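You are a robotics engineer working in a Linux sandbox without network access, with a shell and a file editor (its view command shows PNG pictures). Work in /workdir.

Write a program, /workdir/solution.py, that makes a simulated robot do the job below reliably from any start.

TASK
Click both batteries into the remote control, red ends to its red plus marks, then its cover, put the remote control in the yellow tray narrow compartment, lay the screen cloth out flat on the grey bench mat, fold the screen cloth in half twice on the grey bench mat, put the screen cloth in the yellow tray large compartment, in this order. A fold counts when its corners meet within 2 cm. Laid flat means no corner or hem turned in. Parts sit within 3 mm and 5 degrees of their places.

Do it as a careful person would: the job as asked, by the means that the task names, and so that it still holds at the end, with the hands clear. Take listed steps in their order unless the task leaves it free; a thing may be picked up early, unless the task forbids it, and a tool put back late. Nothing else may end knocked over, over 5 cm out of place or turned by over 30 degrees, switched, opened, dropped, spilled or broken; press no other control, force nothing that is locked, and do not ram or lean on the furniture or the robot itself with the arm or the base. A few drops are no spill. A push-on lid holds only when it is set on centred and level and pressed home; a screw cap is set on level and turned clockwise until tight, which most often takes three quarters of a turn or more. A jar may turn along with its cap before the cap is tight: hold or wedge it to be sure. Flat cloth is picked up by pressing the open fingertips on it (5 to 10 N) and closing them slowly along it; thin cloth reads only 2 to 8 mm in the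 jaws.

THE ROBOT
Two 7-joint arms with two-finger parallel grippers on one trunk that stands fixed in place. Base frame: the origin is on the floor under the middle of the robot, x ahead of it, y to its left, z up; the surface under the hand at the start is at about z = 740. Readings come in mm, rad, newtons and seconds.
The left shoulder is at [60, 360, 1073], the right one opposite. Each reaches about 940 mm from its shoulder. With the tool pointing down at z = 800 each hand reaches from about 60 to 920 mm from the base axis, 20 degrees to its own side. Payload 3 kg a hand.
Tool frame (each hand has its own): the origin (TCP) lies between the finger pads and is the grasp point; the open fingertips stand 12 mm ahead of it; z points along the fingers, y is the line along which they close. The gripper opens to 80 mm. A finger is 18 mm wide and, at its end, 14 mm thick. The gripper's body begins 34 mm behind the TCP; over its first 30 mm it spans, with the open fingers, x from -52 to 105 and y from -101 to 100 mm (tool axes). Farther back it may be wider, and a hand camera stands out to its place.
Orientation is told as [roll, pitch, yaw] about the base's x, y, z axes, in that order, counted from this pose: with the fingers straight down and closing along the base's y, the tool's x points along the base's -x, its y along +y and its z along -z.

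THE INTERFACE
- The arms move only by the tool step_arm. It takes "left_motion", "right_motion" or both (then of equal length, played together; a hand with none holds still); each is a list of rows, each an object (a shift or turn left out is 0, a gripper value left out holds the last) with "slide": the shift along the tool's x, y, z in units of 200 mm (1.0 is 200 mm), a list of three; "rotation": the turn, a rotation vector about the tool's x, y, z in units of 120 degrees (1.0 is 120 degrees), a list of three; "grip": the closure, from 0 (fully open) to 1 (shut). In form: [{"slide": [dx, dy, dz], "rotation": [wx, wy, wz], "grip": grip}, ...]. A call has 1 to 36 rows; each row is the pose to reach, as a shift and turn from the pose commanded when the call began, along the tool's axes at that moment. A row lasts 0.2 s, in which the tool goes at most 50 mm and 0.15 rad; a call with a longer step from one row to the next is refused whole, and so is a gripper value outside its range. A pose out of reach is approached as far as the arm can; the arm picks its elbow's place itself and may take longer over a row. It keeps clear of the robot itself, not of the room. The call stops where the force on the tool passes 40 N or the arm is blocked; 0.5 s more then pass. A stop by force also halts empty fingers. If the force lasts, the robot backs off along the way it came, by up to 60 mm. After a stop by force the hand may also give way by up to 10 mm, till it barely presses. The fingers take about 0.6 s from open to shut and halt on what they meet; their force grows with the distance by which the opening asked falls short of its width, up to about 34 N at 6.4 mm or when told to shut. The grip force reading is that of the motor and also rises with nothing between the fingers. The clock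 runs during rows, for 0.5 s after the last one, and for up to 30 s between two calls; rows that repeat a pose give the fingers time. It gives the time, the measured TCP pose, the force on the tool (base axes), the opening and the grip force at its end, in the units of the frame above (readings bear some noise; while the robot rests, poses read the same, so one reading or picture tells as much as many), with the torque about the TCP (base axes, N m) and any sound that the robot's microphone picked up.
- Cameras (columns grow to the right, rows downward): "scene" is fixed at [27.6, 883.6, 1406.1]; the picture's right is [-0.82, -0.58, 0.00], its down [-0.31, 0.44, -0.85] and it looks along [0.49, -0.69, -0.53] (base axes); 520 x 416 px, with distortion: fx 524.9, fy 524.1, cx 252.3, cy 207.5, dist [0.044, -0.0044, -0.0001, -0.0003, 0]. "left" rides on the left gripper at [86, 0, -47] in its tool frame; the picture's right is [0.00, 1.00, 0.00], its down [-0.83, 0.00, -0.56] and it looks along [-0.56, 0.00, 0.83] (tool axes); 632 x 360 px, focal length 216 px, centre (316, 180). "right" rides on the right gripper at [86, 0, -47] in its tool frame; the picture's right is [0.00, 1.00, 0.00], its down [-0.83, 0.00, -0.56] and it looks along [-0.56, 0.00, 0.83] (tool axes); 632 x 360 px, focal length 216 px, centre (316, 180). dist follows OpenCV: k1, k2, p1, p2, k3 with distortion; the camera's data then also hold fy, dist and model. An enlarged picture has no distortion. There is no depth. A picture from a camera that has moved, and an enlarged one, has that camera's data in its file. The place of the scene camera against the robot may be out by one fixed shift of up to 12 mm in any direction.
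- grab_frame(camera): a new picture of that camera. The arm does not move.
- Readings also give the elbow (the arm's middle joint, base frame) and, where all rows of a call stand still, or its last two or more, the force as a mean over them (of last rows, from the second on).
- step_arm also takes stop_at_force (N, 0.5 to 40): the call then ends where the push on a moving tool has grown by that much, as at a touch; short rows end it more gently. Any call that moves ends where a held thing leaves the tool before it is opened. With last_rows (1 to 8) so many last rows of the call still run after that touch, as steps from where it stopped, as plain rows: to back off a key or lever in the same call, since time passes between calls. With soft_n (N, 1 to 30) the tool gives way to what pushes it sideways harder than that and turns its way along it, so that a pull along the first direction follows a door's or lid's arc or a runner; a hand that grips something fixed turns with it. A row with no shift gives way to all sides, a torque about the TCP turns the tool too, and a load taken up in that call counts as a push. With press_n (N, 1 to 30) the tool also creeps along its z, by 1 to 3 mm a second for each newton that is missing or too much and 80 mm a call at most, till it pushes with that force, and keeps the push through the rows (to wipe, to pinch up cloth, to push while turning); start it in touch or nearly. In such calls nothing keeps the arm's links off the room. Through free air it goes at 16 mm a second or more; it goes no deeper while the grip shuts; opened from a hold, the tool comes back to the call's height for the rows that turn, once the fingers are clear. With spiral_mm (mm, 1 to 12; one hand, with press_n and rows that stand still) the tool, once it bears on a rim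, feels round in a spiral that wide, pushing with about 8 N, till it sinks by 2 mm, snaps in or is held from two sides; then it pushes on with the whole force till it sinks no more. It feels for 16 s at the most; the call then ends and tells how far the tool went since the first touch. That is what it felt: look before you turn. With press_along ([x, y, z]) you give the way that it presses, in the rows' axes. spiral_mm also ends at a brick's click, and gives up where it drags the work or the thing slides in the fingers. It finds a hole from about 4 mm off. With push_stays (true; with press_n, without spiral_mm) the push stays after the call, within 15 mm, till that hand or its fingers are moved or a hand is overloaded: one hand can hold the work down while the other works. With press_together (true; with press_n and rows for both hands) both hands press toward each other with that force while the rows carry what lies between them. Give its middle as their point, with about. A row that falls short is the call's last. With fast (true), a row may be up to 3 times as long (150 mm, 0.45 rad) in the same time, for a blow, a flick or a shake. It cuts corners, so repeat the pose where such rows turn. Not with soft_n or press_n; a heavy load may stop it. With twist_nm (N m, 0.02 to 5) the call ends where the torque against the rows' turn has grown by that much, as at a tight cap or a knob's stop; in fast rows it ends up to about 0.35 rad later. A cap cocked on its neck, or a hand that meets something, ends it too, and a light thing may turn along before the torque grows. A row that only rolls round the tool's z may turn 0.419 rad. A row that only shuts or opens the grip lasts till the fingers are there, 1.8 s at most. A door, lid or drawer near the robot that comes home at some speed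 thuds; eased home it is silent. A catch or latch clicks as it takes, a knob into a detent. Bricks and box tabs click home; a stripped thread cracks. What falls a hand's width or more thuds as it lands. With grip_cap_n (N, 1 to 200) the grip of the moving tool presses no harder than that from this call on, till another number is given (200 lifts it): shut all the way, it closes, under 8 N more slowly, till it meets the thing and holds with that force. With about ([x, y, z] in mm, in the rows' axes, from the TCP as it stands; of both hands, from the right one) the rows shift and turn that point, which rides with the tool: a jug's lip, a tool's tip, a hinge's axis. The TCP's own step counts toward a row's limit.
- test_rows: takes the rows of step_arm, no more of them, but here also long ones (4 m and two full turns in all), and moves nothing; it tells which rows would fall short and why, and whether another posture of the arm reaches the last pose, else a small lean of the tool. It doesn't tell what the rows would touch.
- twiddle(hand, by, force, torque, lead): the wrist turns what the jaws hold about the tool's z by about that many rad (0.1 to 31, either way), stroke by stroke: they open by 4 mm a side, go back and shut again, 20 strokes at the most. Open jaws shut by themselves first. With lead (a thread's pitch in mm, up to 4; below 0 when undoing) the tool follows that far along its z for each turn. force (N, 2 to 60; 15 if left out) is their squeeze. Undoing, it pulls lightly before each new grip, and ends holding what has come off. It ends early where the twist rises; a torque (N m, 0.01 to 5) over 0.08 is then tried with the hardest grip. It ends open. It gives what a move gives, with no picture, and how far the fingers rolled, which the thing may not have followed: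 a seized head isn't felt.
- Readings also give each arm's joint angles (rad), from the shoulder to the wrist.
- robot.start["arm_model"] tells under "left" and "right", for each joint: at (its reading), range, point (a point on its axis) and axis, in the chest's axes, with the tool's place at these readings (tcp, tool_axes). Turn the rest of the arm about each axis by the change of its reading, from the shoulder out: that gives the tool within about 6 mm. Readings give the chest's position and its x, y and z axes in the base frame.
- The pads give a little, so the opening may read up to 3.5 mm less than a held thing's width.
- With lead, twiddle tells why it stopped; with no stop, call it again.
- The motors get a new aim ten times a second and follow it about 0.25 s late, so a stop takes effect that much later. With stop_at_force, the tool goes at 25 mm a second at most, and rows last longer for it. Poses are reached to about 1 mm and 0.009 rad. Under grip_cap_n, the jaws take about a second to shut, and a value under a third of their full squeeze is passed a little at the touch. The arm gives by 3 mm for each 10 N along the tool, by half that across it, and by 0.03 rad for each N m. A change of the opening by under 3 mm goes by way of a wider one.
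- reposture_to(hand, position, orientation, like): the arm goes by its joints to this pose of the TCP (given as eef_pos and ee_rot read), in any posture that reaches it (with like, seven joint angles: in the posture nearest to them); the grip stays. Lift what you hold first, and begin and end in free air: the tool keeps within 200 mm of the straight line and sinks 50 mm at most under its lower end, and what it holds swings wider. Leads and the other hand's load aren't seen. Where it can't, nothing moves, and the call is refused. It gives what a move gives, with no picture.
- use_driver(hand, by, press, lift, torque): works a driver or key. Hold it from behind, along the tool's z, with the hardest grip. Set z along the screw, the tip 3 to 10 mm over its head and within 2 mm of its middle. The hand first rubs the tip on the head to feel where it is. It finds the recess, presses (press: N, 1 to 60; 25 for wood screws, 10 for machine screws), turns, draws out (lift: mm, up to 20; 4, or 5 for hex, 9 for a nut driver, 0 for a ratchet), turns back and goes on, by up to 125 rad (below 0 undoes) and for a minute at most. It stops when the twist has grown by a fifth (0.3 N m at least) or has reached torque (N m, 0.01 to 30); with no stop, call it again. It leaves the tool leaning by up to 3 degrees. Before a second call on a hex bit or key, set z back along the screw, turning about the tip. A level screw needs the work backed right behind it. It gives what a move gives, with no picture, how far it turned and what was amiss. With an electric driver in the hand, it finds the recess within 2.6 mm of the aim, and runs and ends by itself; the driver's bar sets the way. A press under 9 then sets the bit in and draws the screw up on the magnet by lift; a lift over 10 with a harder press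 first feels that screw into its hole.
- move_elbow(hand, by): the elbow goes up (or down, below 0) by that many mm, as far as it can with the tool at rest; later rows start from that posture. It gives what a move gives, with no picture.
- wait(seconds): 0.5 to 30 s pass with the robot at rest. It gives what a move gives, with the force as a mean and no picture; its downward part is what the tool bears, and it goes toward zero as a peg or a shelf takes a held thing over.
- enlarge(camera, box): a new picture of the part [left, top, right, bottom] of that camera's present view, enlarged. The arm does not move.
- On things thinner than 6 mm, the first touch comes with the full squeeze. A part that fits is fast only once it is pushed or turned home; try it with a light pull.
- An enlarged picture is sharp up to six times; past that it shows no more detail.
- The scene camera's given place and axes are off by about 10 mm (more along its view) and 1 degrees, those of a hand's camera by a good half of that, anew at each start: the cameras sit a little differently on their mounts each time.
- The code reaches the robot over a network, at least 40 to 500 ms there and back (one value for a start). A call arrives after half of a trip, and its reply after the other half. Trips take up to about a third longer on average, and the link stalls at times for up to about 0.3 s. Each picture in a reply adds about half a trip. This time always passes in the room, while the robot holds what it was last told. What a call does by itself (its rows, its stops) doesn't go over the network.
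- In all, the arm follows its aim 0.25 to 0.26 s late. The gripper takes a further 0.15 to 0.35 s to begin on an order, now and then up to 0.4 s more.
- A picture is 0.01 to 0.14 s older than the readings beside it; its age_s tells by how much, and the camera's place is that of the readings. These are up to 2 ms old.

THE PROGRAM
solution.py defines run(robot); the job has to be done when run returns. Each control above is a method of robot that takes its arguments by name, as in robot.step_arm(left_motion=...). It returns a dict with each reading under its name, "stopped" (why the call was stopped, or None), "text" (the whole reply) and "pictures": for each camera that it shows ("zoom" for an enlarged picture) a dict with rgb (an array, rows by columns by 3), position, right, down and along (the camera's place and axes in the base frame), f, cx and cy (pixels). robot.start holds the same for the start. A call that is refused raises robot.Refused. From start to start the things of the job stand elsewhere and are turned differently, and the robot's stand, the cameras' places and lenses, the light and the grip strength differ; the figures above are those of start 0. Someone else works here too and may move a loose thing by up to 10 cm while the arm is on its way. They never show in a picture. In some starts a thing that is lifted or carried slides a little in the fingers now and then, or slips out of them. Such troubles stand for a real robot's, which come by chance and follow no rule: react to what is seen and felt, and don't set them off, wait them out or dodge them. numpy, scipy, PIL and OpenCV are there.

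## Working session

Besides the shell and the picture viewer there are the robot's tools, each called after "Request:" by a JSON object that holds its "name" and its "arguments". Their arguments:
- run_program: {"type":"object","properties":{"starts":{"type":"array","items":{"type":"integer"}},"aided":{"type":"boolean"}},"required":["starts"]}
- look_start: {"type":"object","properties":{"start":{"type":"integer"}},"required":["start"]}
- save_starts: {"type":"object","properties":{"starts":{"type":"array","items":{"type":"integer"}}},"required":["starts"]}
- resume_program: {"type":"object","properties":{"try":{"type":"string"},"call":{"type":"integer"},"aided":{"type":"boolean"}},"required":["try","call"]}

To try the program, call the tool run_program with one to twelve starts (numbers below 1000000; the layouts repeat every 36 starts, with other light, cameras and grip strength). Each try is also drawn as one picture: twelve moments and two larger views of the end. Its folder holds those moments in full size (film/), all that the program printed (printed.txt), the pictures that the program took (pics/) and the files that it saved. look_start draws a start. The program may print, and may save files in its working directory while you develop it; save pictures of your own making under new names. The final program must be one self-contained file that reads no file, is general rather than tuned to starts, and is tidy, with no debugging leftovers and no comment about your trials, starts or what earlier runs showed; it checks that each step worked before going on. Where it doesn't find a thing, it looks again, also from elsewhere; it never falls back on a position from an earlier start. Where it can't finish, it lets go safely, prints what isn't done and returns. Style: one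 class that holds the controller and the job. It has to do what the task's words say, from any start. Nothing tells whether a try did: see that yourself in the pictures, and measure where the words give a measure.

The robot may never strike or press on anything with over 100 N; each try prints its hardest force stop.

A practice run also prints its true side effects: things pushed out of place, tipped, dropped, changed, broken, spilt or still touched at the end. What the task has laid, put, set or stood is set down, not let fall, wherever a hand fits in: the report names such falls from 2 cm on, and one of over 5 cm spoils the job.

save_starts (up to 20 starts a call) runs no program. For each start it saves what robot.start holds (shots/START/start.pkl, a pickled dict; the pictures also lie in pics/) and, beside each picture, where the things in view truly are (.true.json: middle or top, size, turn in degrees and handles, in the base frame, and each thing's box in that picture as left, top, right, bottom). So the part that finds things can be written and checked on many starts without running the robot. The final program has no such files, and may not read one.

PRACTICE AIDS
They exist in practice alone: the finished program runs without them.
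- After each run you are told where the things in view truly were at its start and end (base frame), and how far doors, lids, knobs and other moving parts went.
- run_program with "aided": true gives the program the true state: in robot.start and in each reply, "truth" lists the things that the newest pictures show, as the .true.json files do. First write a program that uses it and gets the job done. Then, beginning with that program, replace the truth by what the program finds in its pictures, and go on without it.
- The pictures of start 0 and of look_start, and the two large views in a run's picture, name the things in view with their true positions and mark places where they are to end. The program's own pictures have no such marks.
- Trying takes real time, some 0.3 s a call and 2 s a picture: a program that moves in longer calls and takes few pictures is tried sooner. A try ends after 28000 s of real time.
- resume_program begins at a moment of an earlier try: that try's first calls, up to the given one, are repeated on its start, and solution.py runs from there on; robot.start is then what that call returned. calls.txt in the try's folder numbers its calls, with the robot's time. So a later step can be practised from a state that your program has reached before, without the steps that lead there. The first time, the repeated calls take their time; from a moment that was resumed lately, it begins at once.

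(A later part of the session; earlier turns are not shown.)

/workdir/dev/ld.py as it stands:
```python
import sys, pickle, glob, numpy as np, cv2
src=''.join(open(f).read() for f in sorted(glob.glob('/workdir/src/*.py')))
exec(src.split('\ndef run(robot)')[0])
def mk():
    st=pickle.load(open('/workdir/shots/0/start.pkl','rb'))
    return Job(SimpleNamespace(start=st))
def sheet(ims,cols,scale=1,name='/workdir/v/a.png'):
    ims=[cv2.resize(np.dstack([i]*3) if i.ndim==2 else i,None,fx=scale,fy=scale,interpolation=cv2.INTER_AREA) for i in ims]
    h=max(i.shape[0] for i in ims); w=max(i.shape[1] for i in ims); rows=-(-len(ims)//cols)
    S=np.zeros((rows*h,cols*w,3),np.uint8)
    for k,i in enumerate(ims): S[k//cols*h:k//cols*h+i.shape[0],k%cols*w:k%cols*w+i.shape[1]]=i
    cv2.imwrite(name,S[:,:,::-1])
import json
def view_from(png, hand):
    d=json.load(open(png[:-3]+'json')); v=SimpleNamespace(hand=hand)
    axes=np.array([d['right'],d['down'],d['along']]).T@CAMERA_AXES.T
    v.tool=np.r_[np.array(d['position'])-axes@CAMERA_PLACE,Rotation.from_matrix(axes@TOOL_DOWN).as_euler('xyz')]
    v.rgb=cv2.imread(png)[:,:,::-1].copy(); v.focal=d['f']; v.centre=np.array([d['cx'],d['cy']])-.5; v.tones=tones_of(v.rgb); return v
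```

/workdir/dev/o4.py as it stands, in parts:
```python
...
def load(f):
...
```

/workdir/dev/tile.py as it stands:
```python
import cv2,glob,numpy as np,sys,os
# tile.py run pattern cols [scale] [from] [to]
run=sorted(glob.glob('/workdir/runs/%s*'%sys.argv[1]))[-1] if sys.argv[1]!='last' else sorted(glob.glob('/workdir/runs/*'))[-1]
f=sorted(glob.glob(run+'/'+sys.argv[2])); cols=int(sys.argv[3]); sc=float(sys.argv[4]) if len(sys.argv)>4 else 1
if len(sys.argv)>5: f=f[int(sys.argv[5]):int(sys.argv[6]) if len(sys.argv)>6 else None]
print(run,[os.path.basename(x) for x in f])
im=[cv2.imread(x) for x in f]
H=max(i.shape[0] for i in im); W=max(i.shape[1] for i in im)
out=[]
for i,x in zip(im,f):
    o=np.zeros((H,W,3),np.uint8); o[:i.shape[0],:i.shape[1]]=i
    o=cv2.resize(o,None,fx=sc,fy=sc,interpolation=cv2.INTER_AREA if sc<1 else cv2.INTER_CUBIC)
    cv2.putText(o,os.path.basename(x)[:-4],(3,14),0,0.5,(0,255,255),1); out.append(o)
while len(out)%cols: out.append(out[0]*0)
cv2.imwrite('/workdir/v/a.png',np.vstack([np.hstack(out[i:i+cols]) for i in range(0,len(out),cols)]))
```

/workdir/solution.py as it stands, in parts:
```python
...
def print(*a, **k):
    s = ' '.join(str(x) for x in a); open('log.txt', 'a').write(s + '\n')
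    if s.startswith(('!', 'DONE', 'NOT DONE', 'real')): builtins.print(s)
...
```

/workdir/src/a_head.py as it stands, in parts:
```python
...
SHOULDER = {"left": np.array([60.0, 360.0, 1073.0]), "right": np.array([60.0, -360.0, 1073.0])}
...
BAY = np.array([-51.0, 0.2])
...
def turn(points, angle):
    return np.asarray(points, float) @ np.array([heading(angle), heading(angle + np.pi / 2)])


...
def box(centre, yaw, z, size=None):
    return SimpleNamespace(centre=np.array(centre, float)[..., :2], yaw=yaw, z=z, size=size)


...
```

```bash
cd /workdir; cat shots/6/pics/000_scene.true.json | tr -d ' \n' | cut -c1-2500; echo; python3 -c "
import cv2,numpy as np
a=[cv2.imread('runs/034_start6/pics/%s_zoom.png'%n) for n in ('022','027','110','114')]
cv2.imwrite('v/a.png',np.vstack([np.hstack(a[:2]),np.hstack(a[2:])]))"
```

```text
{"time_s":0.0,"things":[{"name":"remotecontrol","centre":[396.0,-265.0,761.0],"size":[175.0,46.0,27.0],"yaw":91.0,"tilt":0,"foot_top_z":[748.0,775.0],"box":[377,114,425,157]},{"name":"battery","centre":[460.0,-205.0,755.0],"size":[50.0,14.0,14.0],"yaw":91.0,"tilt":6,"foot_top_z":[747.0,763.0],"box":[361,129,375,143]},{"name":"battery","centre":[496.0,-204.0,755.0],"size":[50.0,14.0,14.0],"yaw":-89.0,"tilt":6,"foot_top_z":[747.0,763.0],"box":[348,125,362,138]},{"name":"batterycover","centre":[478.0,-315.0,757.0],"size":[65.0,46.0,18.0],"yaw":85.0,"tilt":0,"foot_top_z":[748.0,766.0],"box":[367,102,396,125]},{"name":"yellowtraynarrowcompartment","top":[565.0,399.0,744.0],"size":[206.0,82.0],"yaw":-105.0},{"name":"screencloth","centre":[483.0,176.0,753.0],"corners":[[377.0,276.0,742.0],[363.0,74.0,741.0],[574.0,70.0,741.0],[595.0,266.0,743.0]],"top_z":788.0,"own_corners":[[363.0,74.0,741.0],[574.0,70.0,741.0],[595.0,266.0,743.0],[377.0,276.0,742.0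]],"lies_open":0.43,"box":[203,179,343,277]},{"name":"greybenchmat","top":[480.0,160.0,740.0],"size":[448.0,899.0],"yaw":0.0},{"name":"yellowtraylargecompartment","top":[417.0,439.0,744.0],"size":[206.0,212.0],"yaw":-105.0},{"name":"remoteboard","centre":[438.0,-265.0,745.0],"size":[156.0,210.0,10.0],"yaw":1.0,"tilt":0,"foot_top_z":[740.0,750.0],"box":[338,102,431,166]},{"name":"yellowtray","centre":[460.0,428.0,752.0],"size":[215.0,310.0,25.0],"yaw":-105.0,"tilt":0,"foot_top_z":[740.0,765.0],"box":[107,225,298,404]},{"name":"redloom","centre":[570.0,-386.0,743.0],"corners":[[587.0,-334.0,742.0],[553.0,-334.0,742.0],[547.0,-453.0,745.0],[593.0,-453.0,745.0]],"top_z":745.0,"box":[348,80,382,105]},{"name":"yellowloom","centre":[670.0,-386.0,743.0],"corners":[[687.0,-334.0,742.0],[653.0,-334.0,742.0],[647.0,-453.0,745.0],[693.0,-453.0,745.0]],"top_z":745.0,"box":[317,69,352,93]},{"name":"redplug","centre":[547.0,-468.0,745.0],"size":[10.0,24.0,27.0],"yaw":-85.0,"tilt":90,"foot_top_z":[740.0,750.0],"box":[379,80,390,88]},{"name":"redplug","centre":[593.0,-468.0,745.0],"size":[10.0,24.0,27.0],"yaw":-95.0,"tilt":90,"foot_top_z":[740.0,750.0],"box":[364,74,376,83]},{"name":"yellowplug","centre":[647.0,-468.0,745.0],"size":[10.0,18.0,27.0],"yaw":-76.0,"tilt":90,"foot_top_z":[740.0,750.0],"box":[349,68,359,76]},{"name":"yellowplug","centre":[693.0,-468.0,745.0],"size":[10.0,18.0,27.0],"yaw":-109.0,"tilt":90,"foot_top_z":[740.0,750.0],"box":[336,64,345,71]}]}
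```

View /workdir/v/a.png

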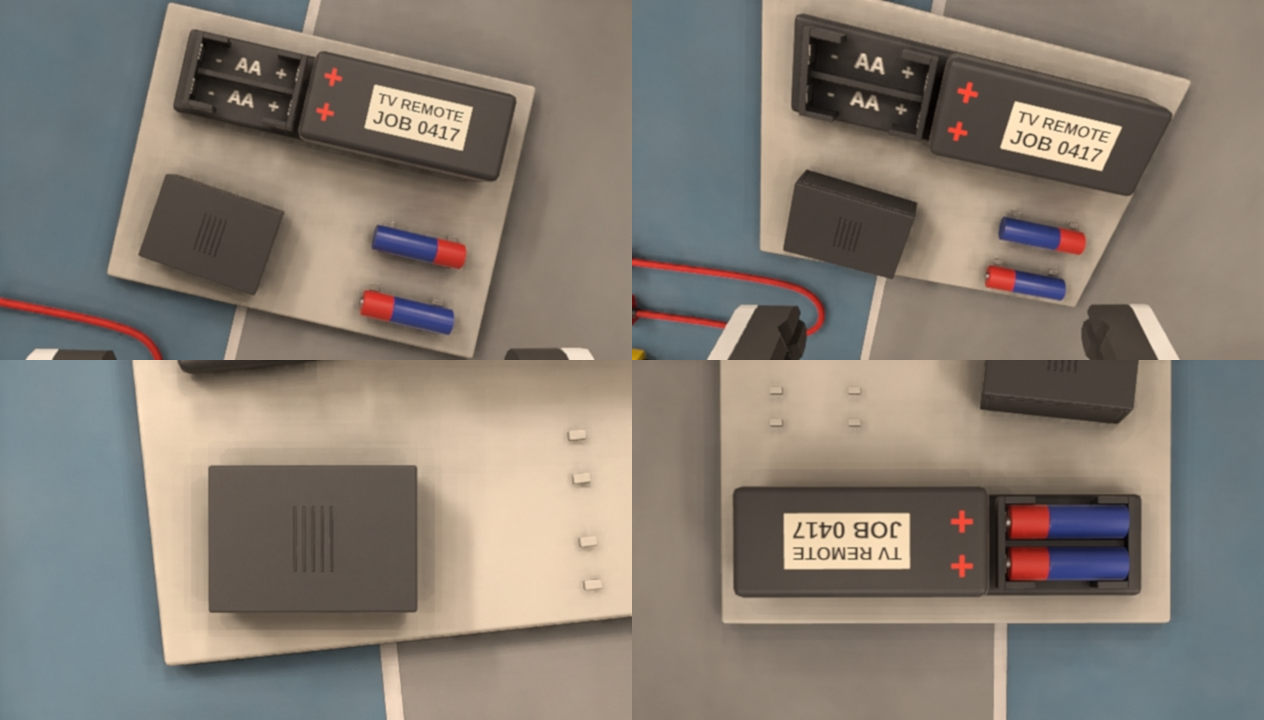

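```bash
cd /workdir; cat > dev/lay2.py <<'E'
import json,sys; sys.path.insert(0,'/workdir/dev')
from ld import *
def things(n):
    T={}
    for c in ('scene','left','right'):
        L=json.load(open(f'/workdir/shots/{n}/pics/000_{c}.true.json'))['things']
        for nm in {t['name'] for t in L}:
            l=[t for t in L if t['name']==nm]
            if len(l)>len(T.get(nm,[])): T[nm]=l
    return T
def bx(t,swap=False):
    s=np.array(t['size'][:2],float); y=np.radians(t['yaw'])
    if s[0]<s[1] and not swap: s=s[::-1]; y+=np.pi/2
    return box(t.get('centre',t.get('top')),y,0,s)
if __name__=='__main__':
  for n in range(36):
    T=things(n); r=bx(T['remote control'][0]); 
    d=lambda p:'%3d/%3d'%tuple(np.linalg.norm(np.array(p[:2])-SHOULDER[h][:2]) for h in ('right','left'))
    bay=r.centre+turn(BAY,r.yaw)
    cl=np.array(T['screen cloth'][0]['corners'])[:,:2]
    print(n,'rem',d(r.centre),'bay',d(bay),'cov',d(T['battery cover'][0]['centre']),'bat',*[d(b['centre']) for b in T['battery']],'mat',T['grey bench mat'][0]['top'][:2],'board',T['remote board'][0]['centre'][:2],T['remote board'][0]['yaw'], [k for k in T if k not in ('remote control','battery','battery cover','screen cloth','grey bench mat','remote board') and 'tray' not in k and 'plug' not in k] if n<6 else '')
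E
python3 dev/lay2.py
```

```text
0 rem 328/630 bay 287/661 cov 348/725 bat 415/651 437/683 mat [480.0, 111.0] board [385.0, -219.0] -26.0 ['yellow loom', 'red loom']
1 rem 367/624 bay 351/671 cov 431/705 bat 451/601 483/620 mat [480.0, 111.0] board [421.0, -172.0] 8.0 ['yellow loom', 'red loom']
2 rem 403/606 bay 381/650 cov 458/692 bat 490/593 521/617 mat [480.0, 111.0] board [442.0, -139.0] 4.0 ['yellow loom', 'red loom']
3 rem 442/725 bay 492/751 cov 511/682 bat 402/640 416/609 mat [480.0, 111.0] board [478.0, -188.0] 97.0 ['yellow loom', 'red loom']
4 rem 511/700 bay 560/729 cov 584/664 bat 475/613 490/583 mat [480.0, 111.0] board [524.0, -117.0] 99.0 ['yellow loom', 'red loom']
5 rem 453/626 bay 406/641 cov 448/718 bat 535/678 552/714 mat [480.0, 111.0] board [485.0, -155.0] -37.0 ['yellow loom', 'red loom']
6 rem 349/709 bay 339/755 cov 420/793 bat 428/692 463/712 mat [480.0, 160.0] board [438.0, -265.0] 1.0 
7 rem 563/750 bay 608/747 cov 573/665 bat 480/694 464/659 mat [530.0, 60.0] board [559.0, -143.0] 140.0 
8 rem 480/729 bay 468/678 cov 388/678 bat 441/787 410/789 mat [480.0, 111.0] board [481.0, -233.0] -145.0 
9 rem 350/601 bay 356/652 cov 437/647 bat 418/537 454/538 mat [480.0, 111.0] board [386.0, -141.0] 36.0 
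10 rem 403/639 bay 380/681 cov 458/730 bat 490/635 521/661 mat [480.0, 111.0] board [459.0, -173.0] -2.0 
11 rem 381/592 bay 346/561 cov 290/630 bat 392/681 376/708 mat [480.0, 111.0] board [368.0, -184.0] -98.0 
12 rem 413/599 bay 410/650 cov 491/663 bat 487/553 521/564 mat [480.0, 111.0] board [441.0, -112.0] 27.0 
13 rem 467/642 bay 429/668 cov 490/739 bat 555/675 579/710 mat [480.0, 111.0] board [509.0, -151.0] -22.0 
14 rem 454/710 bay 458/662 cov 376/640 bat 393/751 357/745 mat [530.0, 60.0] board [448.0, -221.0] -161.0 
15 rem 400/719 bay 450/746 cov 475/679 bat 367/633 384/602 mat [480.0, 60.0] board [444.0, -206.0] 92.0 
16 rem 397/766 bay 408/722 cov 329/683 bat 329/790 293/777 mat [480.0, 111.0] board [411.0, -299.0] -179.0 
17 rem 501/656 bay 453/631 cov 436/705 bat 548/743 544/773 mat [480.0, 210.0] board [512.0, -165.0] -78.0 
18 rem 505/620 bay 467/646 cov 535/714 bat 605/656 628/691 mat [530.0, 111.0] board [535.0, -94.0] -20.0 
19 rem 433/771 bay 479/812 cov 518/766 bat 421/685 445/664 mat [480.0, 111.0] board [500.0, -243.0] 72.0 
20 rem 427/595 bay 377/602 cov 381/666 bat 489/657 493/692 mat [480.0, 111.0] board [431.0, -146.0] -58.0 
21 rem 376/653 bay 394/606 cov 320/578 bat 300/689 264/680 mat [480.0, 111.0] board [359.0, -204.0] -171.0 
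22 rem 603/552 bay 579/503 cov 507/535 bat 583/629 554/642 mat [480.0, 210.0] board [497.0, 2.0] -109.0 
23 rem 391/673 bay 368/713 cov 445/764 bat 477/673 508/700 mat [480.0, 10.0] board [463.0, -214.0] -7.0 
24 rem 429/742 bay 480/760 cov 483/683 bat 371/663 378/628 mat [480.0, 111.0] board [464.0, -215.0] 106.0 
25 rem 384/732 bay 424/776 cov 477/737 bat 391/647 420/630 mat [480.0, 111.0] board [453.0, -232.0] 63.0 
26 rem 353/720 bay 398/756 cov 439/700 bat 342/632 368/606 mat [480.0, 60.0] board [413.0, -233.0] 75.0 
27 rem 320/777 bay 370/804 cov 388/737 bat 279/692 295/661 mat [480.0, 111.0] board [384.0, -308.0] 84.0 
28 rem 523/600 bay 569/632 cov 607/572 bat 507/512 528/484 mat [480.0, 210.0] board [483.0, -18.0] 98.0 
29 rem 324/670 bay 341/720 cov 417/708 bat 377/601 413/598 mat [480.0, 111.0] board [394.0, -213.0] 38.0 
30 rem 446/696 bay 416/728 cov 488/792 bat 533/717 562/748 mat [480.0, 111.0] board [516.0, -211.0] -17.0 
31 rem 388/858 bay 413/833 cov 346/762 bat 306/839 272/809 mat [480.0, 10.0] board [411.0, -385.0] 148.0 
32 rem 446/703 bay 483/749 cov 540/717 bat 460/621 492/607 mat [480.0, 111.0] board [498.0, -167.0] 64.0 
33 rem 472/572 bay 425/588 cov 454/653 bat 545/609 560/645 mat [480.0, 111.0] board [458.0, -89.0] -33.0 
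34 rem 471/661 bay 500/626 cov 436/568 bat 386/664 355/643 mat [480.0, 111.0] board [440.0, -145.0] 175.0 
35 rem 399/776 bay 450/792 cov 446/714 bat 336/698 339/663 mat [480.0, 111.0] board [445.0, -267.0] 105.0 
```

```bash
cd /workdir; python3 -c "
import cv2,numpy as np
ims=[]
for n in (20,22,33,2,18,23):
    a=cv2.imread('shots/%d/pics/000_scene.png'%n)[60:330,170:520]; a=cv2.resize(a,None,fx=1.5,fy=1.5,interpolation=cv2.INTER_CUBIC); cv2.putText(a,str(n),(5,20),0,0.8,(0,255,255),2); ims.append(a)
cv2.imwrite('v/a.png',np.vstack([np.hstack(ims[:3]),np.hstack(ims[3:])]))"
```

```text
(no output)
```

View /workdir/v/a.png

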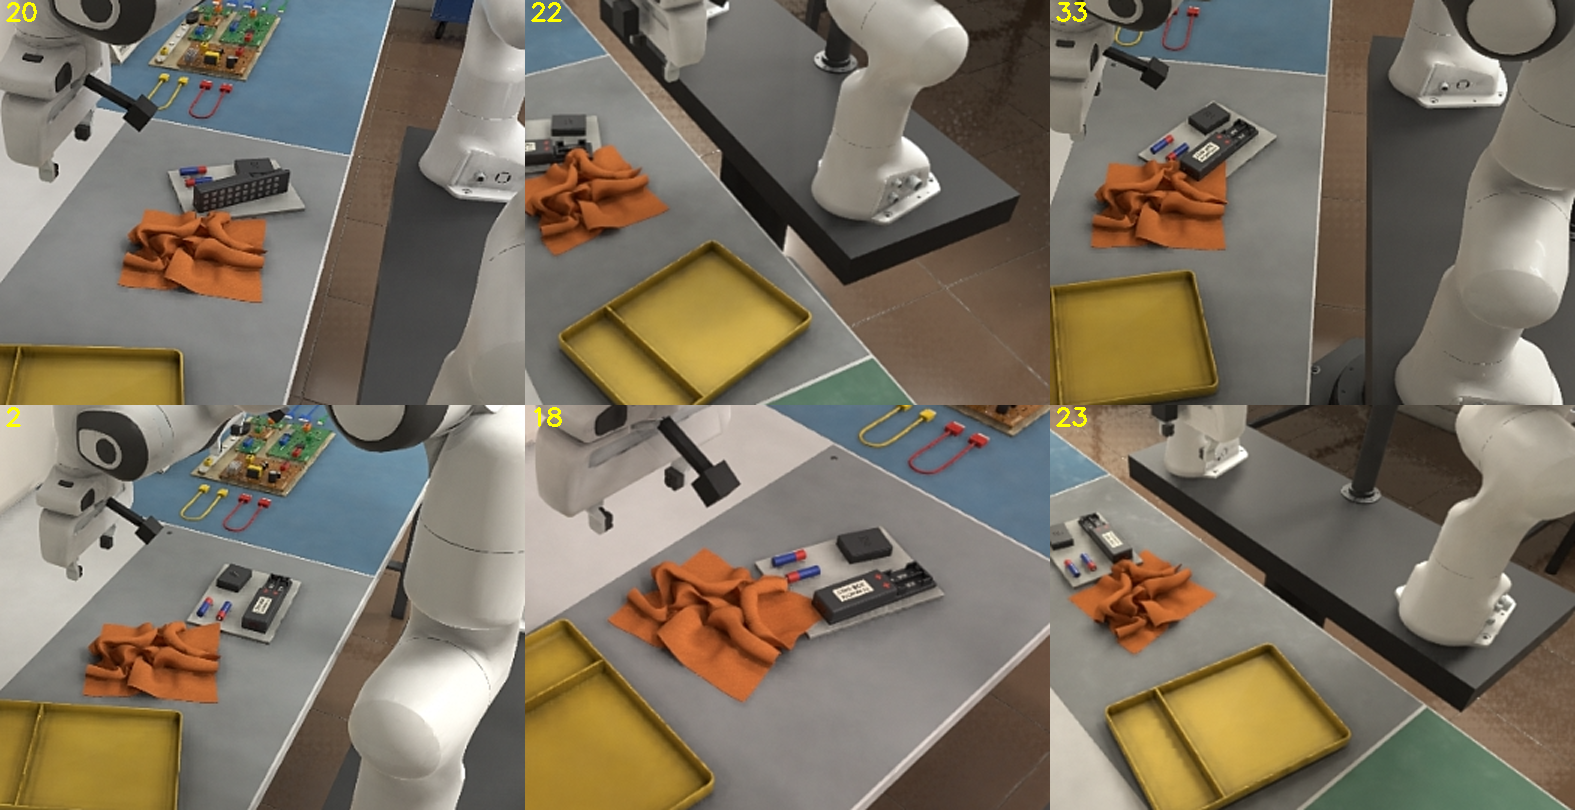

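```bash
cd /workdir; ls runs/029_start22/pics runs/030_start18/pics | tr '\n' ' '; python3 -c "
import cv2,numpy as np,glob
ims=[]
for r in ('029_start20','029_start22','029_start33','030_start2','030_start18'):
    f=sorted(glob.glob('runs/%s/pics/*zoom.png'%r)); print(r,len(f))
    for k in (5,7) if r.startswith('029') else (-3,):
        a=cv2.imread(f[min(k,len(f)-1)]); a=cv2.resize(a,(632,360)); cv2.putText(a,r,(5,20),0,0.6,(0,255,255),2); ims.append(a)
cv2.imwrite('v/a.png',np.vstack([np.hstack(ims[i:i+2]) for i in range(0,8,2)]))"
```

```text
runs/029_start22/pics: 000_left.json 000_left.png 000_right.json 000_right.png 000_scene.json 000_scene.png 002_left.json 002_left.png 003_right.json 003_right.png 007_zoom.json 007_zoom.png 009_zoom.json 009_zoom.png 012_zoom.json 012_zoom.png 014_zoom.json 014_zoom.png 017_zoom.json 017_zoom.png 021_zoom.json 021_zoom.png 023_zoom.json 023_zoom.png 026_zoom.json 026_zoom.png 028_zoom.json 028_zoom.png 031_zoom.json 031_zoom.png  runs/030_start18/pics: 000_left.json 000_left.png 000_right.json 000_right.png 000_scene.json 000_scene.png 002_left.json 002_left.png 003_right.json 003_right.png 007_zoom.json 007_zoom.png 009_zoom.json 009_zoom.png 011_zoom.json 011_zoom.png 014_zoom.json 014_zoom.png 016_zoom.json 016_zoom.png 020_zoom.json 020_zoom.png 022_zoom.json 022_zoom.png 025_zoom.json 025_zoom.png 027_zoom.json 027_zoom.png 029_zoom.json 029_zoom.png 032_zoom.json 032_zoom.png 034_zoom.json 034_zoom.png 037_zoom.json 037_zoom.png 029_start20 10
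029_start22 10
029_start33 10
030_start2 13
030_start18 13
```

View /workdir/v/a.png

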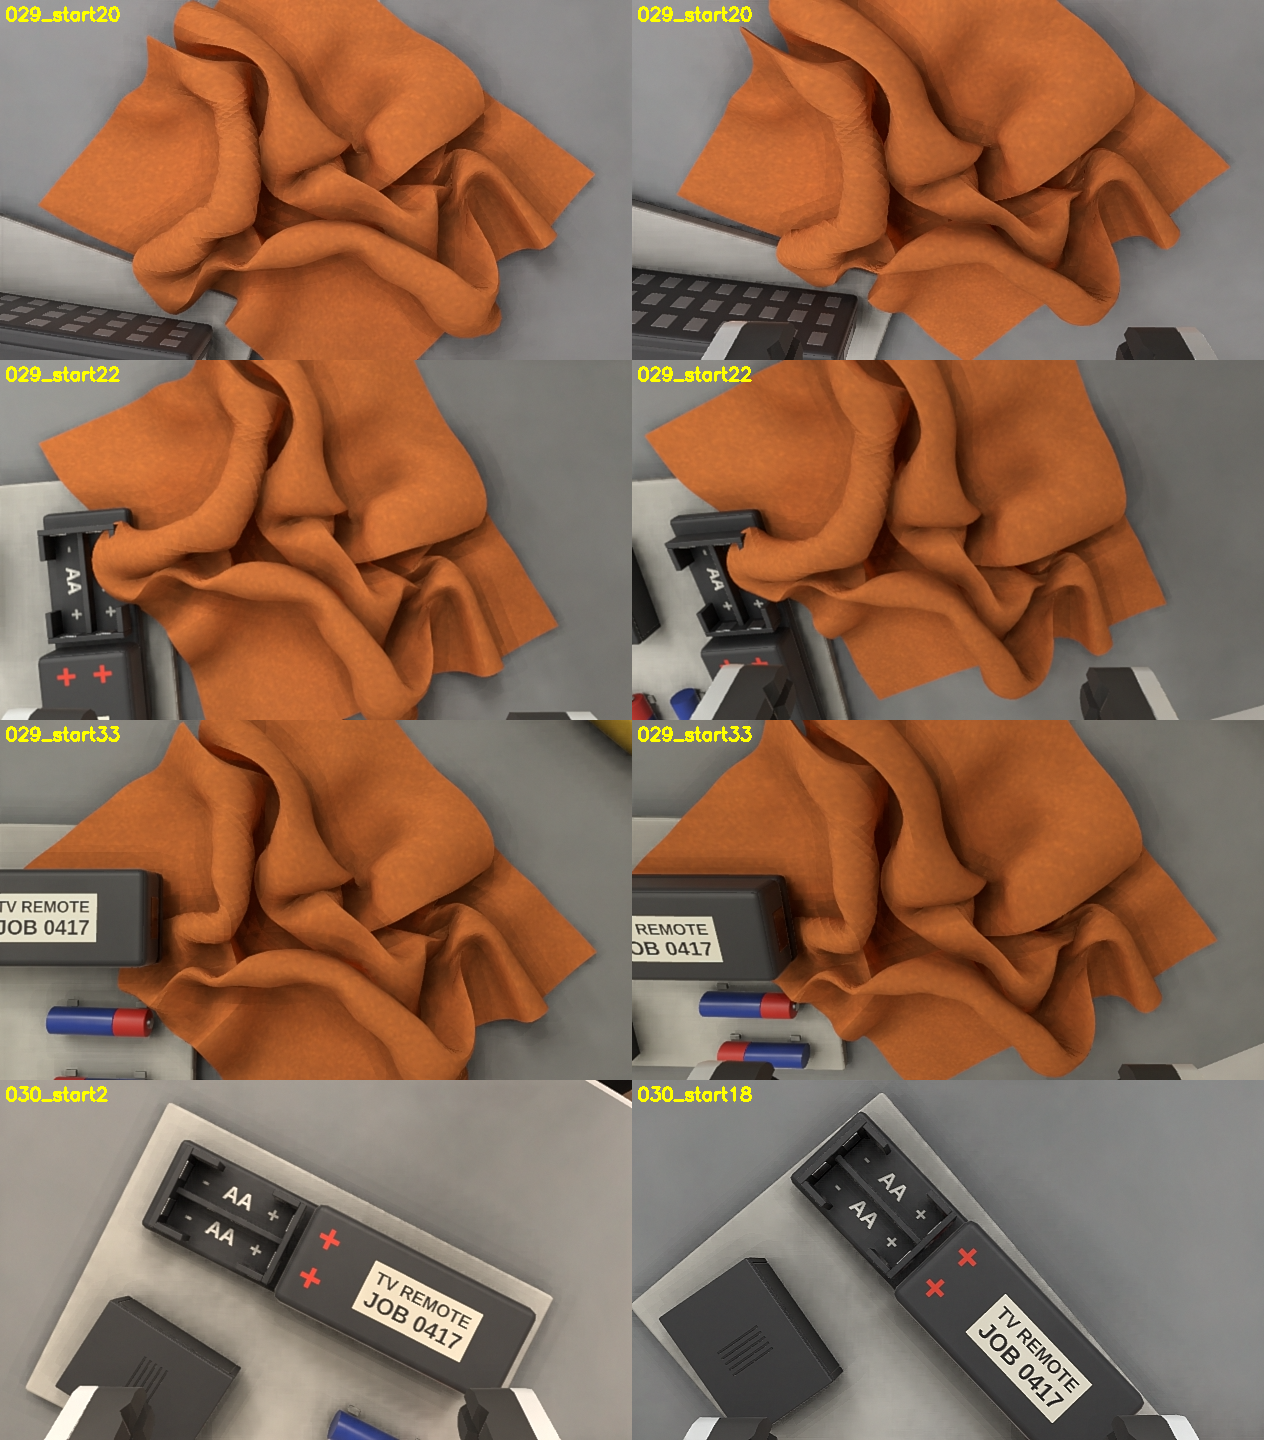

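```bash
cd /workdir; grep -h HARD runs/057_start*/log.txt | sed 's/left_eef_pos.*left_wrist_force/F/; s/left_joint.*left_elbow[^|]*//; s/right_eef.*chest axes[^|]*//' | cut -c1-520 | head -12; cat runs/034_start0/log.txt | cut -c1-220 | head -20
```

```text
  HARD 127 {'left_motion': 9, 'press_n': 2} [[505.6, 56.3, 752.5], [-0.5, 0.2, 2.8], 77.7, [430.3, -429.2, 1000.4], [-0.3, 0.2, -0.8], 40.4] time_s: 226.6 | F: [0.2, 0.2, 1.2] | left_mean force: [0.14, 0.47, 2.36] | left_moment: [0.0, -0.06, 0.0] | left_opening: 21.6 | left_grip_force: 0.2 | | | stops so far: 1, the hardest at 40 N | stopped in row 7 (left hand): the force on the tool passed its limit at 40 N (the readings are from after the stop); the commanded pose is now the measured one
  HARD 105 {'left_motion': 9, 'press_n': 2} [[533.2, 51.7, 752.4], [-1.3, 0.2, 2.7], 78.3, [431.1, -429.2, 997.2], [0.2, 0.1, 0.9], 41.0] time_s: 198.5 | F: [0.1, -0.2, -0.6] | left_mean force: [-0.21, 0.77, 2.67] | left_moment: [0.0, -0.03, 0.01] | left_opening: 21.2 | left_grip_force: 0.7 | | | stops so far: 1, the hardest at 40 N | stopped in row 7 (left hand): the force on the tool passed its limit at 40 N (the readings are from after the stop); the commanded pose is now the measured one
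  HARD 141 {'left_motion': 8, 'press_n': 2} [[550.4, 29.5, 752.4], [-0.2, 0.9, 1.5], 78.1, [429.3, -430.3, 1000.8], [0.4, -0.2, 0.0], 39.2] time_s: 293.9 | F: [-0.1, -0.2, 0.7] | left_mean force: [-0.29, 0.06, 2.49] | left_moment: [-0.03, 0.02, -0.04] | left_opening: 46.0 | left_grip_force: 0.0 | | | stops so far: 1, the hardest at 40 N | stopped in row 4 (left hand): the force on the tool passed its limit at 40 N (the readings are from after the stop); the commanded pose is now the measured one
  HARD 119 {'left_motion': 9, 'press_n': 2} [[564.5, 3.2, 752.2], [-0.5, -0.1, 1.8], 78.1, [432.4, -428.5, 1001.0], [0.0, 0.1, 0.2], 40.1] time_s: 215.7 | F: [-1.0, 0.2, 2.8] | left_mean force: [-0.72, 0.15, 2.94] | left_moment: [-0.04, 0.02, -0.05] | left_opening: 44.1 | left_grip_force: 0.1 | | | stops so far: 1, the hardest at 40 N | stopped in row 4 (left hand): the force on the tool passed its limit at 40 N (the readings are from after the stop); the commanded pose is now the measured one
  HARD 130 {'left_motion': 8, 'press_n': 2} [[564.2, 6.3, 752.8], [0.1, 0.1, 0.1], 78.2, [432.4, -428.5, 1000.9], [-0.1, 1.1, -0.3], 40.1] time_s: 235.3 | F: [-1.5, 0.4, 1.7] | left_mean force: [-0.01, 0.2, 2.18] | left_moment: [0.03, 0.0, 0.03] | left_opening: 43.9 | left_grip_force: 0.0 | | | stops so far: 2, the hardest at 40 N | stopped in row 4 (left hand): the force on the tool passed its limit at 40 N (the readings are from after the stop); the commanded pose is now the measured one
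  HARD 106 {'left_motion': 9, 'press_n': 2} [[362.2, 32.5, 753.3], [-0.2, -0.2, 0.0], 77.7, [432.8, -430.2, 999.5], [0.1, 0.8, 0.9], 77.7] time_s: 208.3 | F: [1.1, -0.9, 0.1] | left_mean force: [-0.34, 0.3, 2.19] | left_moment: [-0.03, 0.02, 0.03] | left_opening: 14.9 | left_grip_force: 0.3 | | | stops so far: 1, the hardest at 40 N | stopped in row 9 (left hand): the force on the tool passed its limit at 40 N (the readings are from after the stop); the commanded pose is now the measured one
  HARD 108 {'left_motion': 3} [None, None, None, None, None, None] time_s: 209.8 | F: [0.2, 0.2, -0.2] | left_mean force: [-2.45, 3.65, 6.57] | left_moment: [-0.02, 0.01, 0.01] | left_opening: 60.5 | left_grip_force: 0.1 | | | stops so far: 2, the hardest at 40 N | stopped in row 2 (left hand): the force on the tool passed its limit at 40 N (the readings are from after the stop); the commanded pose is now the measured one
  HARD 120 {'left_motion': 8, 'press_n': 2} [[358.7, 35.5, 752.3], [0.4, 0.7, 0.4], 12.3, [432.6, -430.2, 999.7], [0.5, -0.3, 0.6], 77.7] time_s: 233.5 | F: [0.4, 0.2, 0.0] | left_moment: [0.03, 0.0, -0.03] | left_opening: 3.6 | left_grip_force: 5.1 | | | stops so far: 3, the hardest at 40 N | stopped in row 1 (left hand): the force on the tool passed its limit at 40 N (the readings are from after the stop); the commanded pose is now the measured one
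  HARD 123 {'left_motion': 8, 'press_n': 2} [[317.0, 15.2, 752.3], [-0.3, -0.9, -0.4], 78.4, [430.3, -431.5, 1000.2], [-0.3, -0.6, 0.2], 77.9] time_s: 227.3 | F: [-0.3, -0.9, -0.1] | left_mean force: [0.24, 0.62, 2.4] | left_moment: [0.02, 0.01, 0.01] | left_opening: 20.1 | left_grip_force: 0.1 | | | stops so far: 1, the hardest at 40 N | stopped in row 7 (left hand): the force on the tool passed its limit at 40 N (the readings are from after the stop); the commanded pose is now the measured one
  HARD 124 {'left_motion': 8, 'press_n': 2} [[316.7, 15.5, 752.4], [-0.3, -0.9, -0.1], 20.1, [430.3, -431.6, 1000.2], [0.5, 0.3, -0.1], 77.9] time_s: 228.8 | F: [0.7, 0.0, 0.1] | left_moment: [0.03, 0.04, -0.01] | left_opening: 3.9 | left_grip_force: 0.1 | | | stops so far: 2, the hardest at 40 N | stopped in row 1 (left hand): the force on the tool passed its limit at 40 N (the readings are from after the stop); the commanded pose is now the measured one
  HARD 142 {'left_motion': 8, 'press_n': 5} [[534.0, 109.8, 752.1], [-1.2, 2.3, 3.2], 77.6, [426.6, -428.0, 1004.3], [-0.5, -0.4, 0.7], 40.4] time_s: 281.1 | F: [0.4, -0.5, 1.5] | left_moment: [0.01, 0.08, 0.03] | left_opening: 70.6 | left_grip_force: 0.3 | | | stops so far: 1, the hardest at 40 N | stopped in row 1 (left hand): the force on the tool passed its limit at 40 N (the readings are from after the stop); the commanded pose is now the measured one
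  HARD 143 {'left_motion': 8, 'press_n': 5} [[533.3, 109.5, 752.3], [0.4, -0.5, 1.5], 70.6, [426.7, -428.1, 1004.2], [-0.2, 0.1, -0.3], 40.4] time_s: 282.9 | F: [0.1, 0.0, 1.3] | left_moment: [0.0, 0.02, 0.02] | left_opening: 13.2 | left_grip_force: 0.4 | | | stops so far: 2, the hardest at 40 N | stopped in row 1 (left hand): the force on the tool passed its limit at 40 N (the readings are from after the stop); the commanded pose is now the measured one
  mat [482.5 109.5] 0.1
  board [ 389.1 -218.9] 64.1 0.24
  lens left [ 4.9  0.5 -5.9 -2.8  0.6 -2.3] (array([710,  83,  51,  84,  99]), np.float64(0.133))
  lens right [ 0.8  1.7  4.3  0.5 -1.1 -1. ] (array([846, 132, 103, 183, 160]), np.float64(0.102))
 battery [ 432. -175.] 755.0 left 30 True
  lower [0.  0.3 0.3] 12.6 
 battery [ 464. -191.] 755.0 right 35 False
  lower [-1.5  1.2  0.3] 12.9 
 battery [ 530. -219.] 747.0 left 30 True
  lower [-0.4 -1.6  8.9] 12.5 
NOT DONE the battery is not to be found
real 235
```

```bash
cd /workdir; grep -rho "hardest at [0-9]* N" runs/*/log.txt runs/*/printed.txt | sort | uniq -c; ls runs/057_start1302; python3 dev/tile.py 057_start1302 'pics/*zoom.png' 4 0.6 -8; grep -v HARD runs/057_start1302/log.txt | tail -14 | cut -c1-170
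```

```text
     95 hardest at 40 N
calls.txt
film
film.png
log.txt
pics
printed.txt
solution.py
views.pkl
/workdir/runs/057_start1302 ['150_zoom.png', '157_zoom.png', '163_zoom.png', '171_zoom.png', '174_zoom.png', '178_zoom.png', '180_zoom.png', '187_zoom.png']
  c2 low (140 -1) (135 -4) (-139 4) (-136 1)  [2.2, 2.4]
  laid [2.2, 2.4] []
! quarter (-2 -5) (0 -4) (3 1) (-1 7) max 12 adj 12
  call 122
  c3 pinched (1 1) (-1 -6) (1 6) (-1 0)  [21.6, 40.4]
! squared (-3 -3) (1 -2) (1 4) (1 0) max 8 adj 6
  call 133
  c3 pinched (0 4) (0 -8) (1 6) (-1 -2)  [7.4, 40.4]
  stow 31 [-58. 660.] 40
  c3 hang (0 4) (0 -8) (1 6) (0 -3) [249. 255. 265. 275.] [7.1, 40.4]
  c3 900 (-1 5) (0 -8) (1 6) (-1 -3)  [7.1, 40.4]
  c3 763 (0 4) (0 -7) (1 6) (-1 -3)  [7.1, 40.4]
! tray (-5 0) (0 -4) (2 5) (2 0) max 9 adj 9
DONE [10.  0.] -4 664
```

View /workdir/v/a.png

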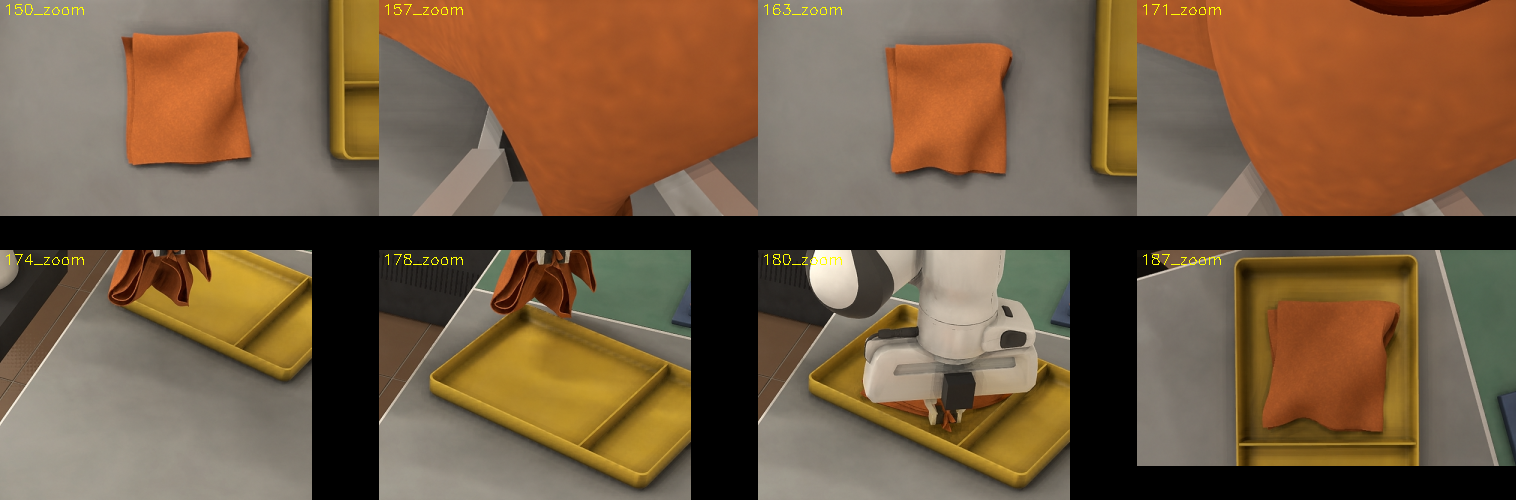

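```bash
cd /workdir; for n in 4 7 19 29 5 8 11 17; do [ -d runs/034_start$n ] && echo "== $n: $(grep -v -E 'lens|board|  mat|offset' runs/034_start$n/log.txt | sed 's/ap snap.*//; s/snap/s/g; s/\[[-0-9., ]*, [-0-9.]*\]//; s/^ *//; s/  */ /g' | cut -c1-70 | tr '\n' '|')"; done; ls -d runs/034*; cat dev/t5.py | head -50
```

```text
== 4: battery [456. -69.] 755.0 right 35 True|carry [-72. 43.1 1. -0. 0. 1.81] 0.0 ['stopped in row 14 (right hand):|battery [484. -67.] 755.0 right 35 True|carry [-76.82 60.72 -0.3 0. -0. 2.41] 0.0 ['stopped in row 9 (right ha|battery [489. -67.] 755.0 right 35 True|lower [0.4 0.2 6.1] 12.7 |press -0.8 s|battery [ 460. -105.] 755.0 right 35 True|lower [ 0.5 -0.5 1.4] 12.7 s|press -0.3 sn|lower [-1.2 1.5 15.1] 44.8 sn|lower [ 0.3 -1. 15.1] 44.8 sn|lower [ 0.3 0.9 15. ] 44.8 sn|lower [-0.3 -0.7 14.8] 45.0 sn|lower [-0.4 -0.2 15.2] 44.7 sn|lower [0.4 0.2 3.9] 44.7 sn|lower [0.1 0.1 9.7] 44.9 sn|lower [-0.7 0. 9.2] 44.9 sn|lower [0.7 0.2 9.4] 44.9 sn|lower [ 0.1 -0.1 10.7] 44.9 sn|lower [ 0.5 -0. 10.5] 44.9 sn|lower [-1. -0.2 -0.1] 44.9 sn|lower [ 0.5 0.7 10.5] 45.0 sn|lower [ 0.8 -0.9 10.6] 45.0 sn|lower [-1.6 0.3 17.5] 45.0 sn|lower [ 1.1 0.3 10.4] 45.0 sn|lower [ 0.4 -0.1 17. ] 45.0 sn|lower [-1.2 -1.1 -0.5] 45.0 sn|lower [ 0.5 1. 17.2] 44.9 sn|lower [-0. 0.3 16.4] 44.9 sn|lower [-0.2 -0.8 16. ] 44.9 sn|lower [-0.9 -0.3 15.4] 44.9 sn|lower [ 0. 0.6 15.1] 44.9 sn|lower [ 0.9 -0.5 1.3] 44.9 sn|lower [-0.7 -0. 2.1] 44.9 |press -0.3 |remote [ 532. -157.] 748.0 [599. 369.] left 30|lower [-0.7 0.4 -2.1] 45.7 |DONE|real 700|
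== 7: battery [ 475. -152.] 755.0 left 30 True|lower [0.6 0.3 5.4] 13.0 |press -0.6 s|battery [ 502. -175.] 755.0 right 35 True|lower [ 1.1 -1.3 5.3] 13.0 s|press -0.5 sn|lower [-0.9 -1. 12. ] 44.8 sn|lower [ 0.9 0.1 11.7] 44.8 sn|lower [-0.8 0.5 12. ] 44.8 sn|lower [-0.1 -0.4 12.2] 44.8 sn|lower [ 0.8 0.8 11.9] 44.8 sn|lower [-1.4 0. 0.8] 44.8 sn|lower [ 1. -0.6 12.5] 45.2 sn|lower [-1.1 -0.1 11.4] 45.5 sn|lower [ 0.6 0.5 13.3] 45.3 sn|lower [-0.6 0. 10. ] 45.4 sn|lower [ 1.5 -0.1 15.9] 45.4 sn|lower [-1.1 -0.2 4.3] 45.2 sn|lower [ 1.1 -0.2 10.6] 45.4 sn|lower [ 0.3 0.4 10.6] 45.4 sn|lower [-1. -1.1 10.6] 45.4 sn|lower [0.1 0.5 9.2] 45.5 sn|lower [-0.4 0.3 9. ] 45.4 sn|lower [ 0.3 -0. 1.5] 45.4 sn|lower [-0.5 -1.1 11.1] 45.0 sn|lower [-0.3 0.9 10.7] 45.0 sn|lower [ 0.6 -0.6 11.1] 45.0 sn|lower [-1.1 0.5 11.1] 45.0 sn|lower [ 0.3 -0.1 14.1] 44.9 sn|lower [0.7 1.2 5. ] 45.2 sn|lower [ 0.2 -1.4 10.4] 44.9 sn|lower [-0.2 0.2 12.3] 44.8 sn|lower [-0.2 -0.6 9.1] 44.8 sn|lower [-0.5 0.4 12.8] 44.8 sn|lower [ 0.4 -0.2 12.9] 44.8 sn|lower [-0.2 1.2 2.6] 44.8 sn|lower [ 0.1 -0.3 13.1] 45.0 sn|lower [-0.4 0.4 11.9] 45.0 sn|lower [ 0.7 -0.8 13.5] 45.0 sn|lower [ 0. -0.4 11.7] 45.0 sn|lower [-1. -0. 3.] 45.0 |press -0.2 |remote [ 593. -167.] 748.0 [719. 389.] left 30|lower [ 4.9 2.7 -2.9] 45.9 |DONE|real 800|
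== 19: battery [ 451. -204.] 755.0 right 35 True|lower [-0.5 0.4 5.3] 13.1 |press -0.6 s|battery [ 462. -170.] 755.0 right 35 True|lower [ 0.2 -0.5 0.4] 12.4 s|press -1.0 sn|lower [ 0.3 0.3 11.5] 45.2 sn|lower [ 0.8 -1. 11.5] 45.2 sn|lower [-0.1 0.5 11.2] 45.2 sn|lower [-0.3 0. 11. ] 45.2 sn|lower [-0.3 -0.2 11.7] 45.2 sn|lower [0.3 0.6 0.4] 45.2 sn|lower [ 0.3 0.4 11.8] 44.7 sn|lower [ 0. -0.6 11.9] 44.7 sn|lower [ 0. -0.4 11.9] 44.7 sn|lower [ 0.1 0.5 11.9] 44.7 sn|lower [-0.7 -0.6 1.1] 44.7 |press -0.2 |remote [ 490. -285.] 748.0 [641. 424.] left 10|carry [-1.3375e+02 -6.2080e+02 1.0000e-01 -0.0000e+00 -0.0000e+00 8.40|remote [ 494. -266.] 748.0 [641. 424.] left 23|lower [ 1.3 -1. -0.3] 45.8 |DONE|real 407|
== 29: battery [ 375. -152.] 755.0 right 35 True|lower [ 1.1 -0.4 0.4] 12.8 |press -1.0 s|battery [ 404. -130.] 755.0 right 33 True|lower [-0.6 0.7 0.2] 13.0 s|press -0.2 sn|lower [-0. -0.6 9.4] 45.5 sn|lower [-0.4 0.8 9.5] 45.5 sn|lower [ 0.9 -0.6 9.7] 45.5 sn|lower [-0.3 1.3 9.1] 45.5 sn|lower [-0.4 -1.6 9.7] 45.5 sn|lower [ 0.4 0.1 -1.4] 45.5 sn|lower [-0.8 0.1 11.5] 45.1 sn|lower [ 0.6 0. 11.3] 45.1 sn|lower [-0.1 0.3 11.6] 45.1 sn|lower [ 0.7 -0.3 11.6] 45.1 sn|lower [-1.1 -0.3 11.6] 45.1 sn|lower [0.6 0.2 1.1] 45.1 sn|lower [-0.2 -0.1 10.5] 45.3 sn|lower [ 0.2 -0.3 10.1] 45.3 sn|lower [ 0.3 -0.8 10.9] 45.3 sn|lower [ 0.2 0.9 10.5] 45.3 sn|lower [-0.9 0.6 16.5] 45.3 sn|lower [0.8 0.7 0.3] 45.3 sn|lower [-0.5 -1.9 10.6] 45.1 sn|lower [ 0. 0.7 14.8] 45.2 sn|lower [-0.2 0.3 4.1] 45.2 |press 0.2 |remote [ 361. -236.] 748.0 [603. 442.] left 30|lower [-0.9 1.9 2.5] 45.8 |DONE|real 521|
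== 8: battery [ 468. -316.] 755.0 right 35 True|lower [-0.2 0. 0.6] 13.2 |press -0.5 s|battery [ 497. -295.] 755.0 right 35 True|lower [ 0.4 -0. 0.3] 12.8 s|press -0.8 sn|lower [-0.6 -0. -0.2] 45.1 |press -0.1 |remote [ 515. -209.] 748.0 [603. 381.] left 30|lower [-1.4 -1.8 -0.4] 45.8 |DONE|real 348|
== 11: battery [ 421. -251.] 755.0 right 35 True|lower [-0.3 0.3 0.3] 12.7 |press -0.2 s|battery [ 426. -215.] 755.0 right 35 True|lower [-1. -1. 0.5] 12.9 s|press -0.1 sn|lower [-0.9 0.5 -1.4] 45.2 |press 0.0 |remote [ 377. -143.] 748.0 [601. 437.] left 30|lower [ 0. -0.1 6.3] 45.6 |DONE|real 323|
== 17: battery [ 583. -209.] 755.0 right 35 True|lower [-0.1 -0.7 0.2] 13.0 |press -0.7 s|battery [ 575. -174.] 755.0 right 35 True|lower [-0.2 0.7 0.3] 13.1 s|press -0.4 sn|lower [ 0.8 -0.5 -1.3] 44.9 |press -0.1 |remote [ 505. -124.] 748.0 [574. 453.] left 30|lower [-1.2 -1.2 0.4] 45.5 |DONE|real 308|
runs/034_start0
runs/034_start11
runs/034_start14
runs/034_start17
runs/034_start19
runs/034_start29
runs/034_start4
runs/034_start6
runs/034_start7
runs/034_start8
import os
N = int(os.getcwd().split('start')[-1].split('/')[0]) if 'start' in os.getcwd() else 0
OFFSET = np.array([[0,0],[0.8,0],[-0.8,0],[1.6,0],[-1.6,0],[0,1.5]][N % 6], float)
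def tr(robot, name):
    return [(t['centre'], t['yaw'], t['tilt']) for t in robot.truth[name]]
def run(robot):
    t0 = time.time(); robot = Rec(robot); j = Job(robot); h = 'right'; print(os.getcwd(), OFFSET)
    view = j.view_of(h, np.array([470, -200, 760.]), 370, 250); j.remote = j.find_remote(view); bats = j.find_batteries(view); cover = j.find_cover(view)
    j.calibrate(h, np.r_[np.mean([j.remote.centre] + [b.centre for b in bats[:1]], 0), 755])
    r = j.see_remote(h); print('remote', r.centre.round(1), np.degrees(r.yaw).round(1), r.dbg)
    bats.sort(key=lambda b: -np.cos(b.yaw - r.yaw))
    for b, slot, tilt in zip(bats, SLOTS, (0, .35)):
        g = b; b = j.seek(h, lambda v: min(j.find_batteries(v), key=lambda x: np.linalg.norm(x.centre - g.centre), default=None), g)
        j.insert_battery(h, b, slot, tilt)
        r = j.see_remote(h); print('  seen', [(turn(x.centre - r.centre, -r.yaw).round(1), round(np.degrees(wrap(x.yaw - r.yaw)), 1), x.size.round(1)) for x in j.find_batteries(r.view, 769)])
        j.press(h, j.on_remote(slot), r.floor + SEATED + 7, r.yaw, 20)
        r = j.see_remote(h); print('  seen', [(turn(x.centre - r.centre, -r.yaw).round(1), round(np.degrees(wrap(x.yaw - r.yaw)), 1), x.size.round(1)) for x in j.find_batteries(r.view, 765)])
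    c = j.seek(h, j.find_cover, cover); print('cover', c.centre.round(1), np.degrees(c.yaw).round(1), c.score)
    yaw = j.wrist_yaw(h, c.centre, c.yaw, np.pi)
    if j.grasp(h, pose(c.centre, 766, yaw), 44.4, 16):
        print('  held', j.opening(h)); j.picture(h, j.aim[h][:3], 40); r = j.see_remote(h); xy = j.on_remote(BAY + OFFSET)
        tool = pose(xy, 775, wrap(r.yaw, yaw, np.pi)); j.travel({h: raised(tool, 22)}, height=805); view = j.picture(h, j.aim[h][:3], 40); tool[:2] -= (view.tool - j.aim[h])[:2]
        j.move({h: [raised(tool, 20), raised(tool, -5)]}, step=2.5, stop_at_force=6); print('  lay', (j.measured(h) - tool)[:3].round(1), j.reading[h + '_wrist_force'], extra(j.reading))
        j.let_go(h, 56); j.see_remote(h)
        j.press(h, xy, 775, r.yaw, 30); j.see_remote(h)
    print('real', round(time.time() - t0))
```

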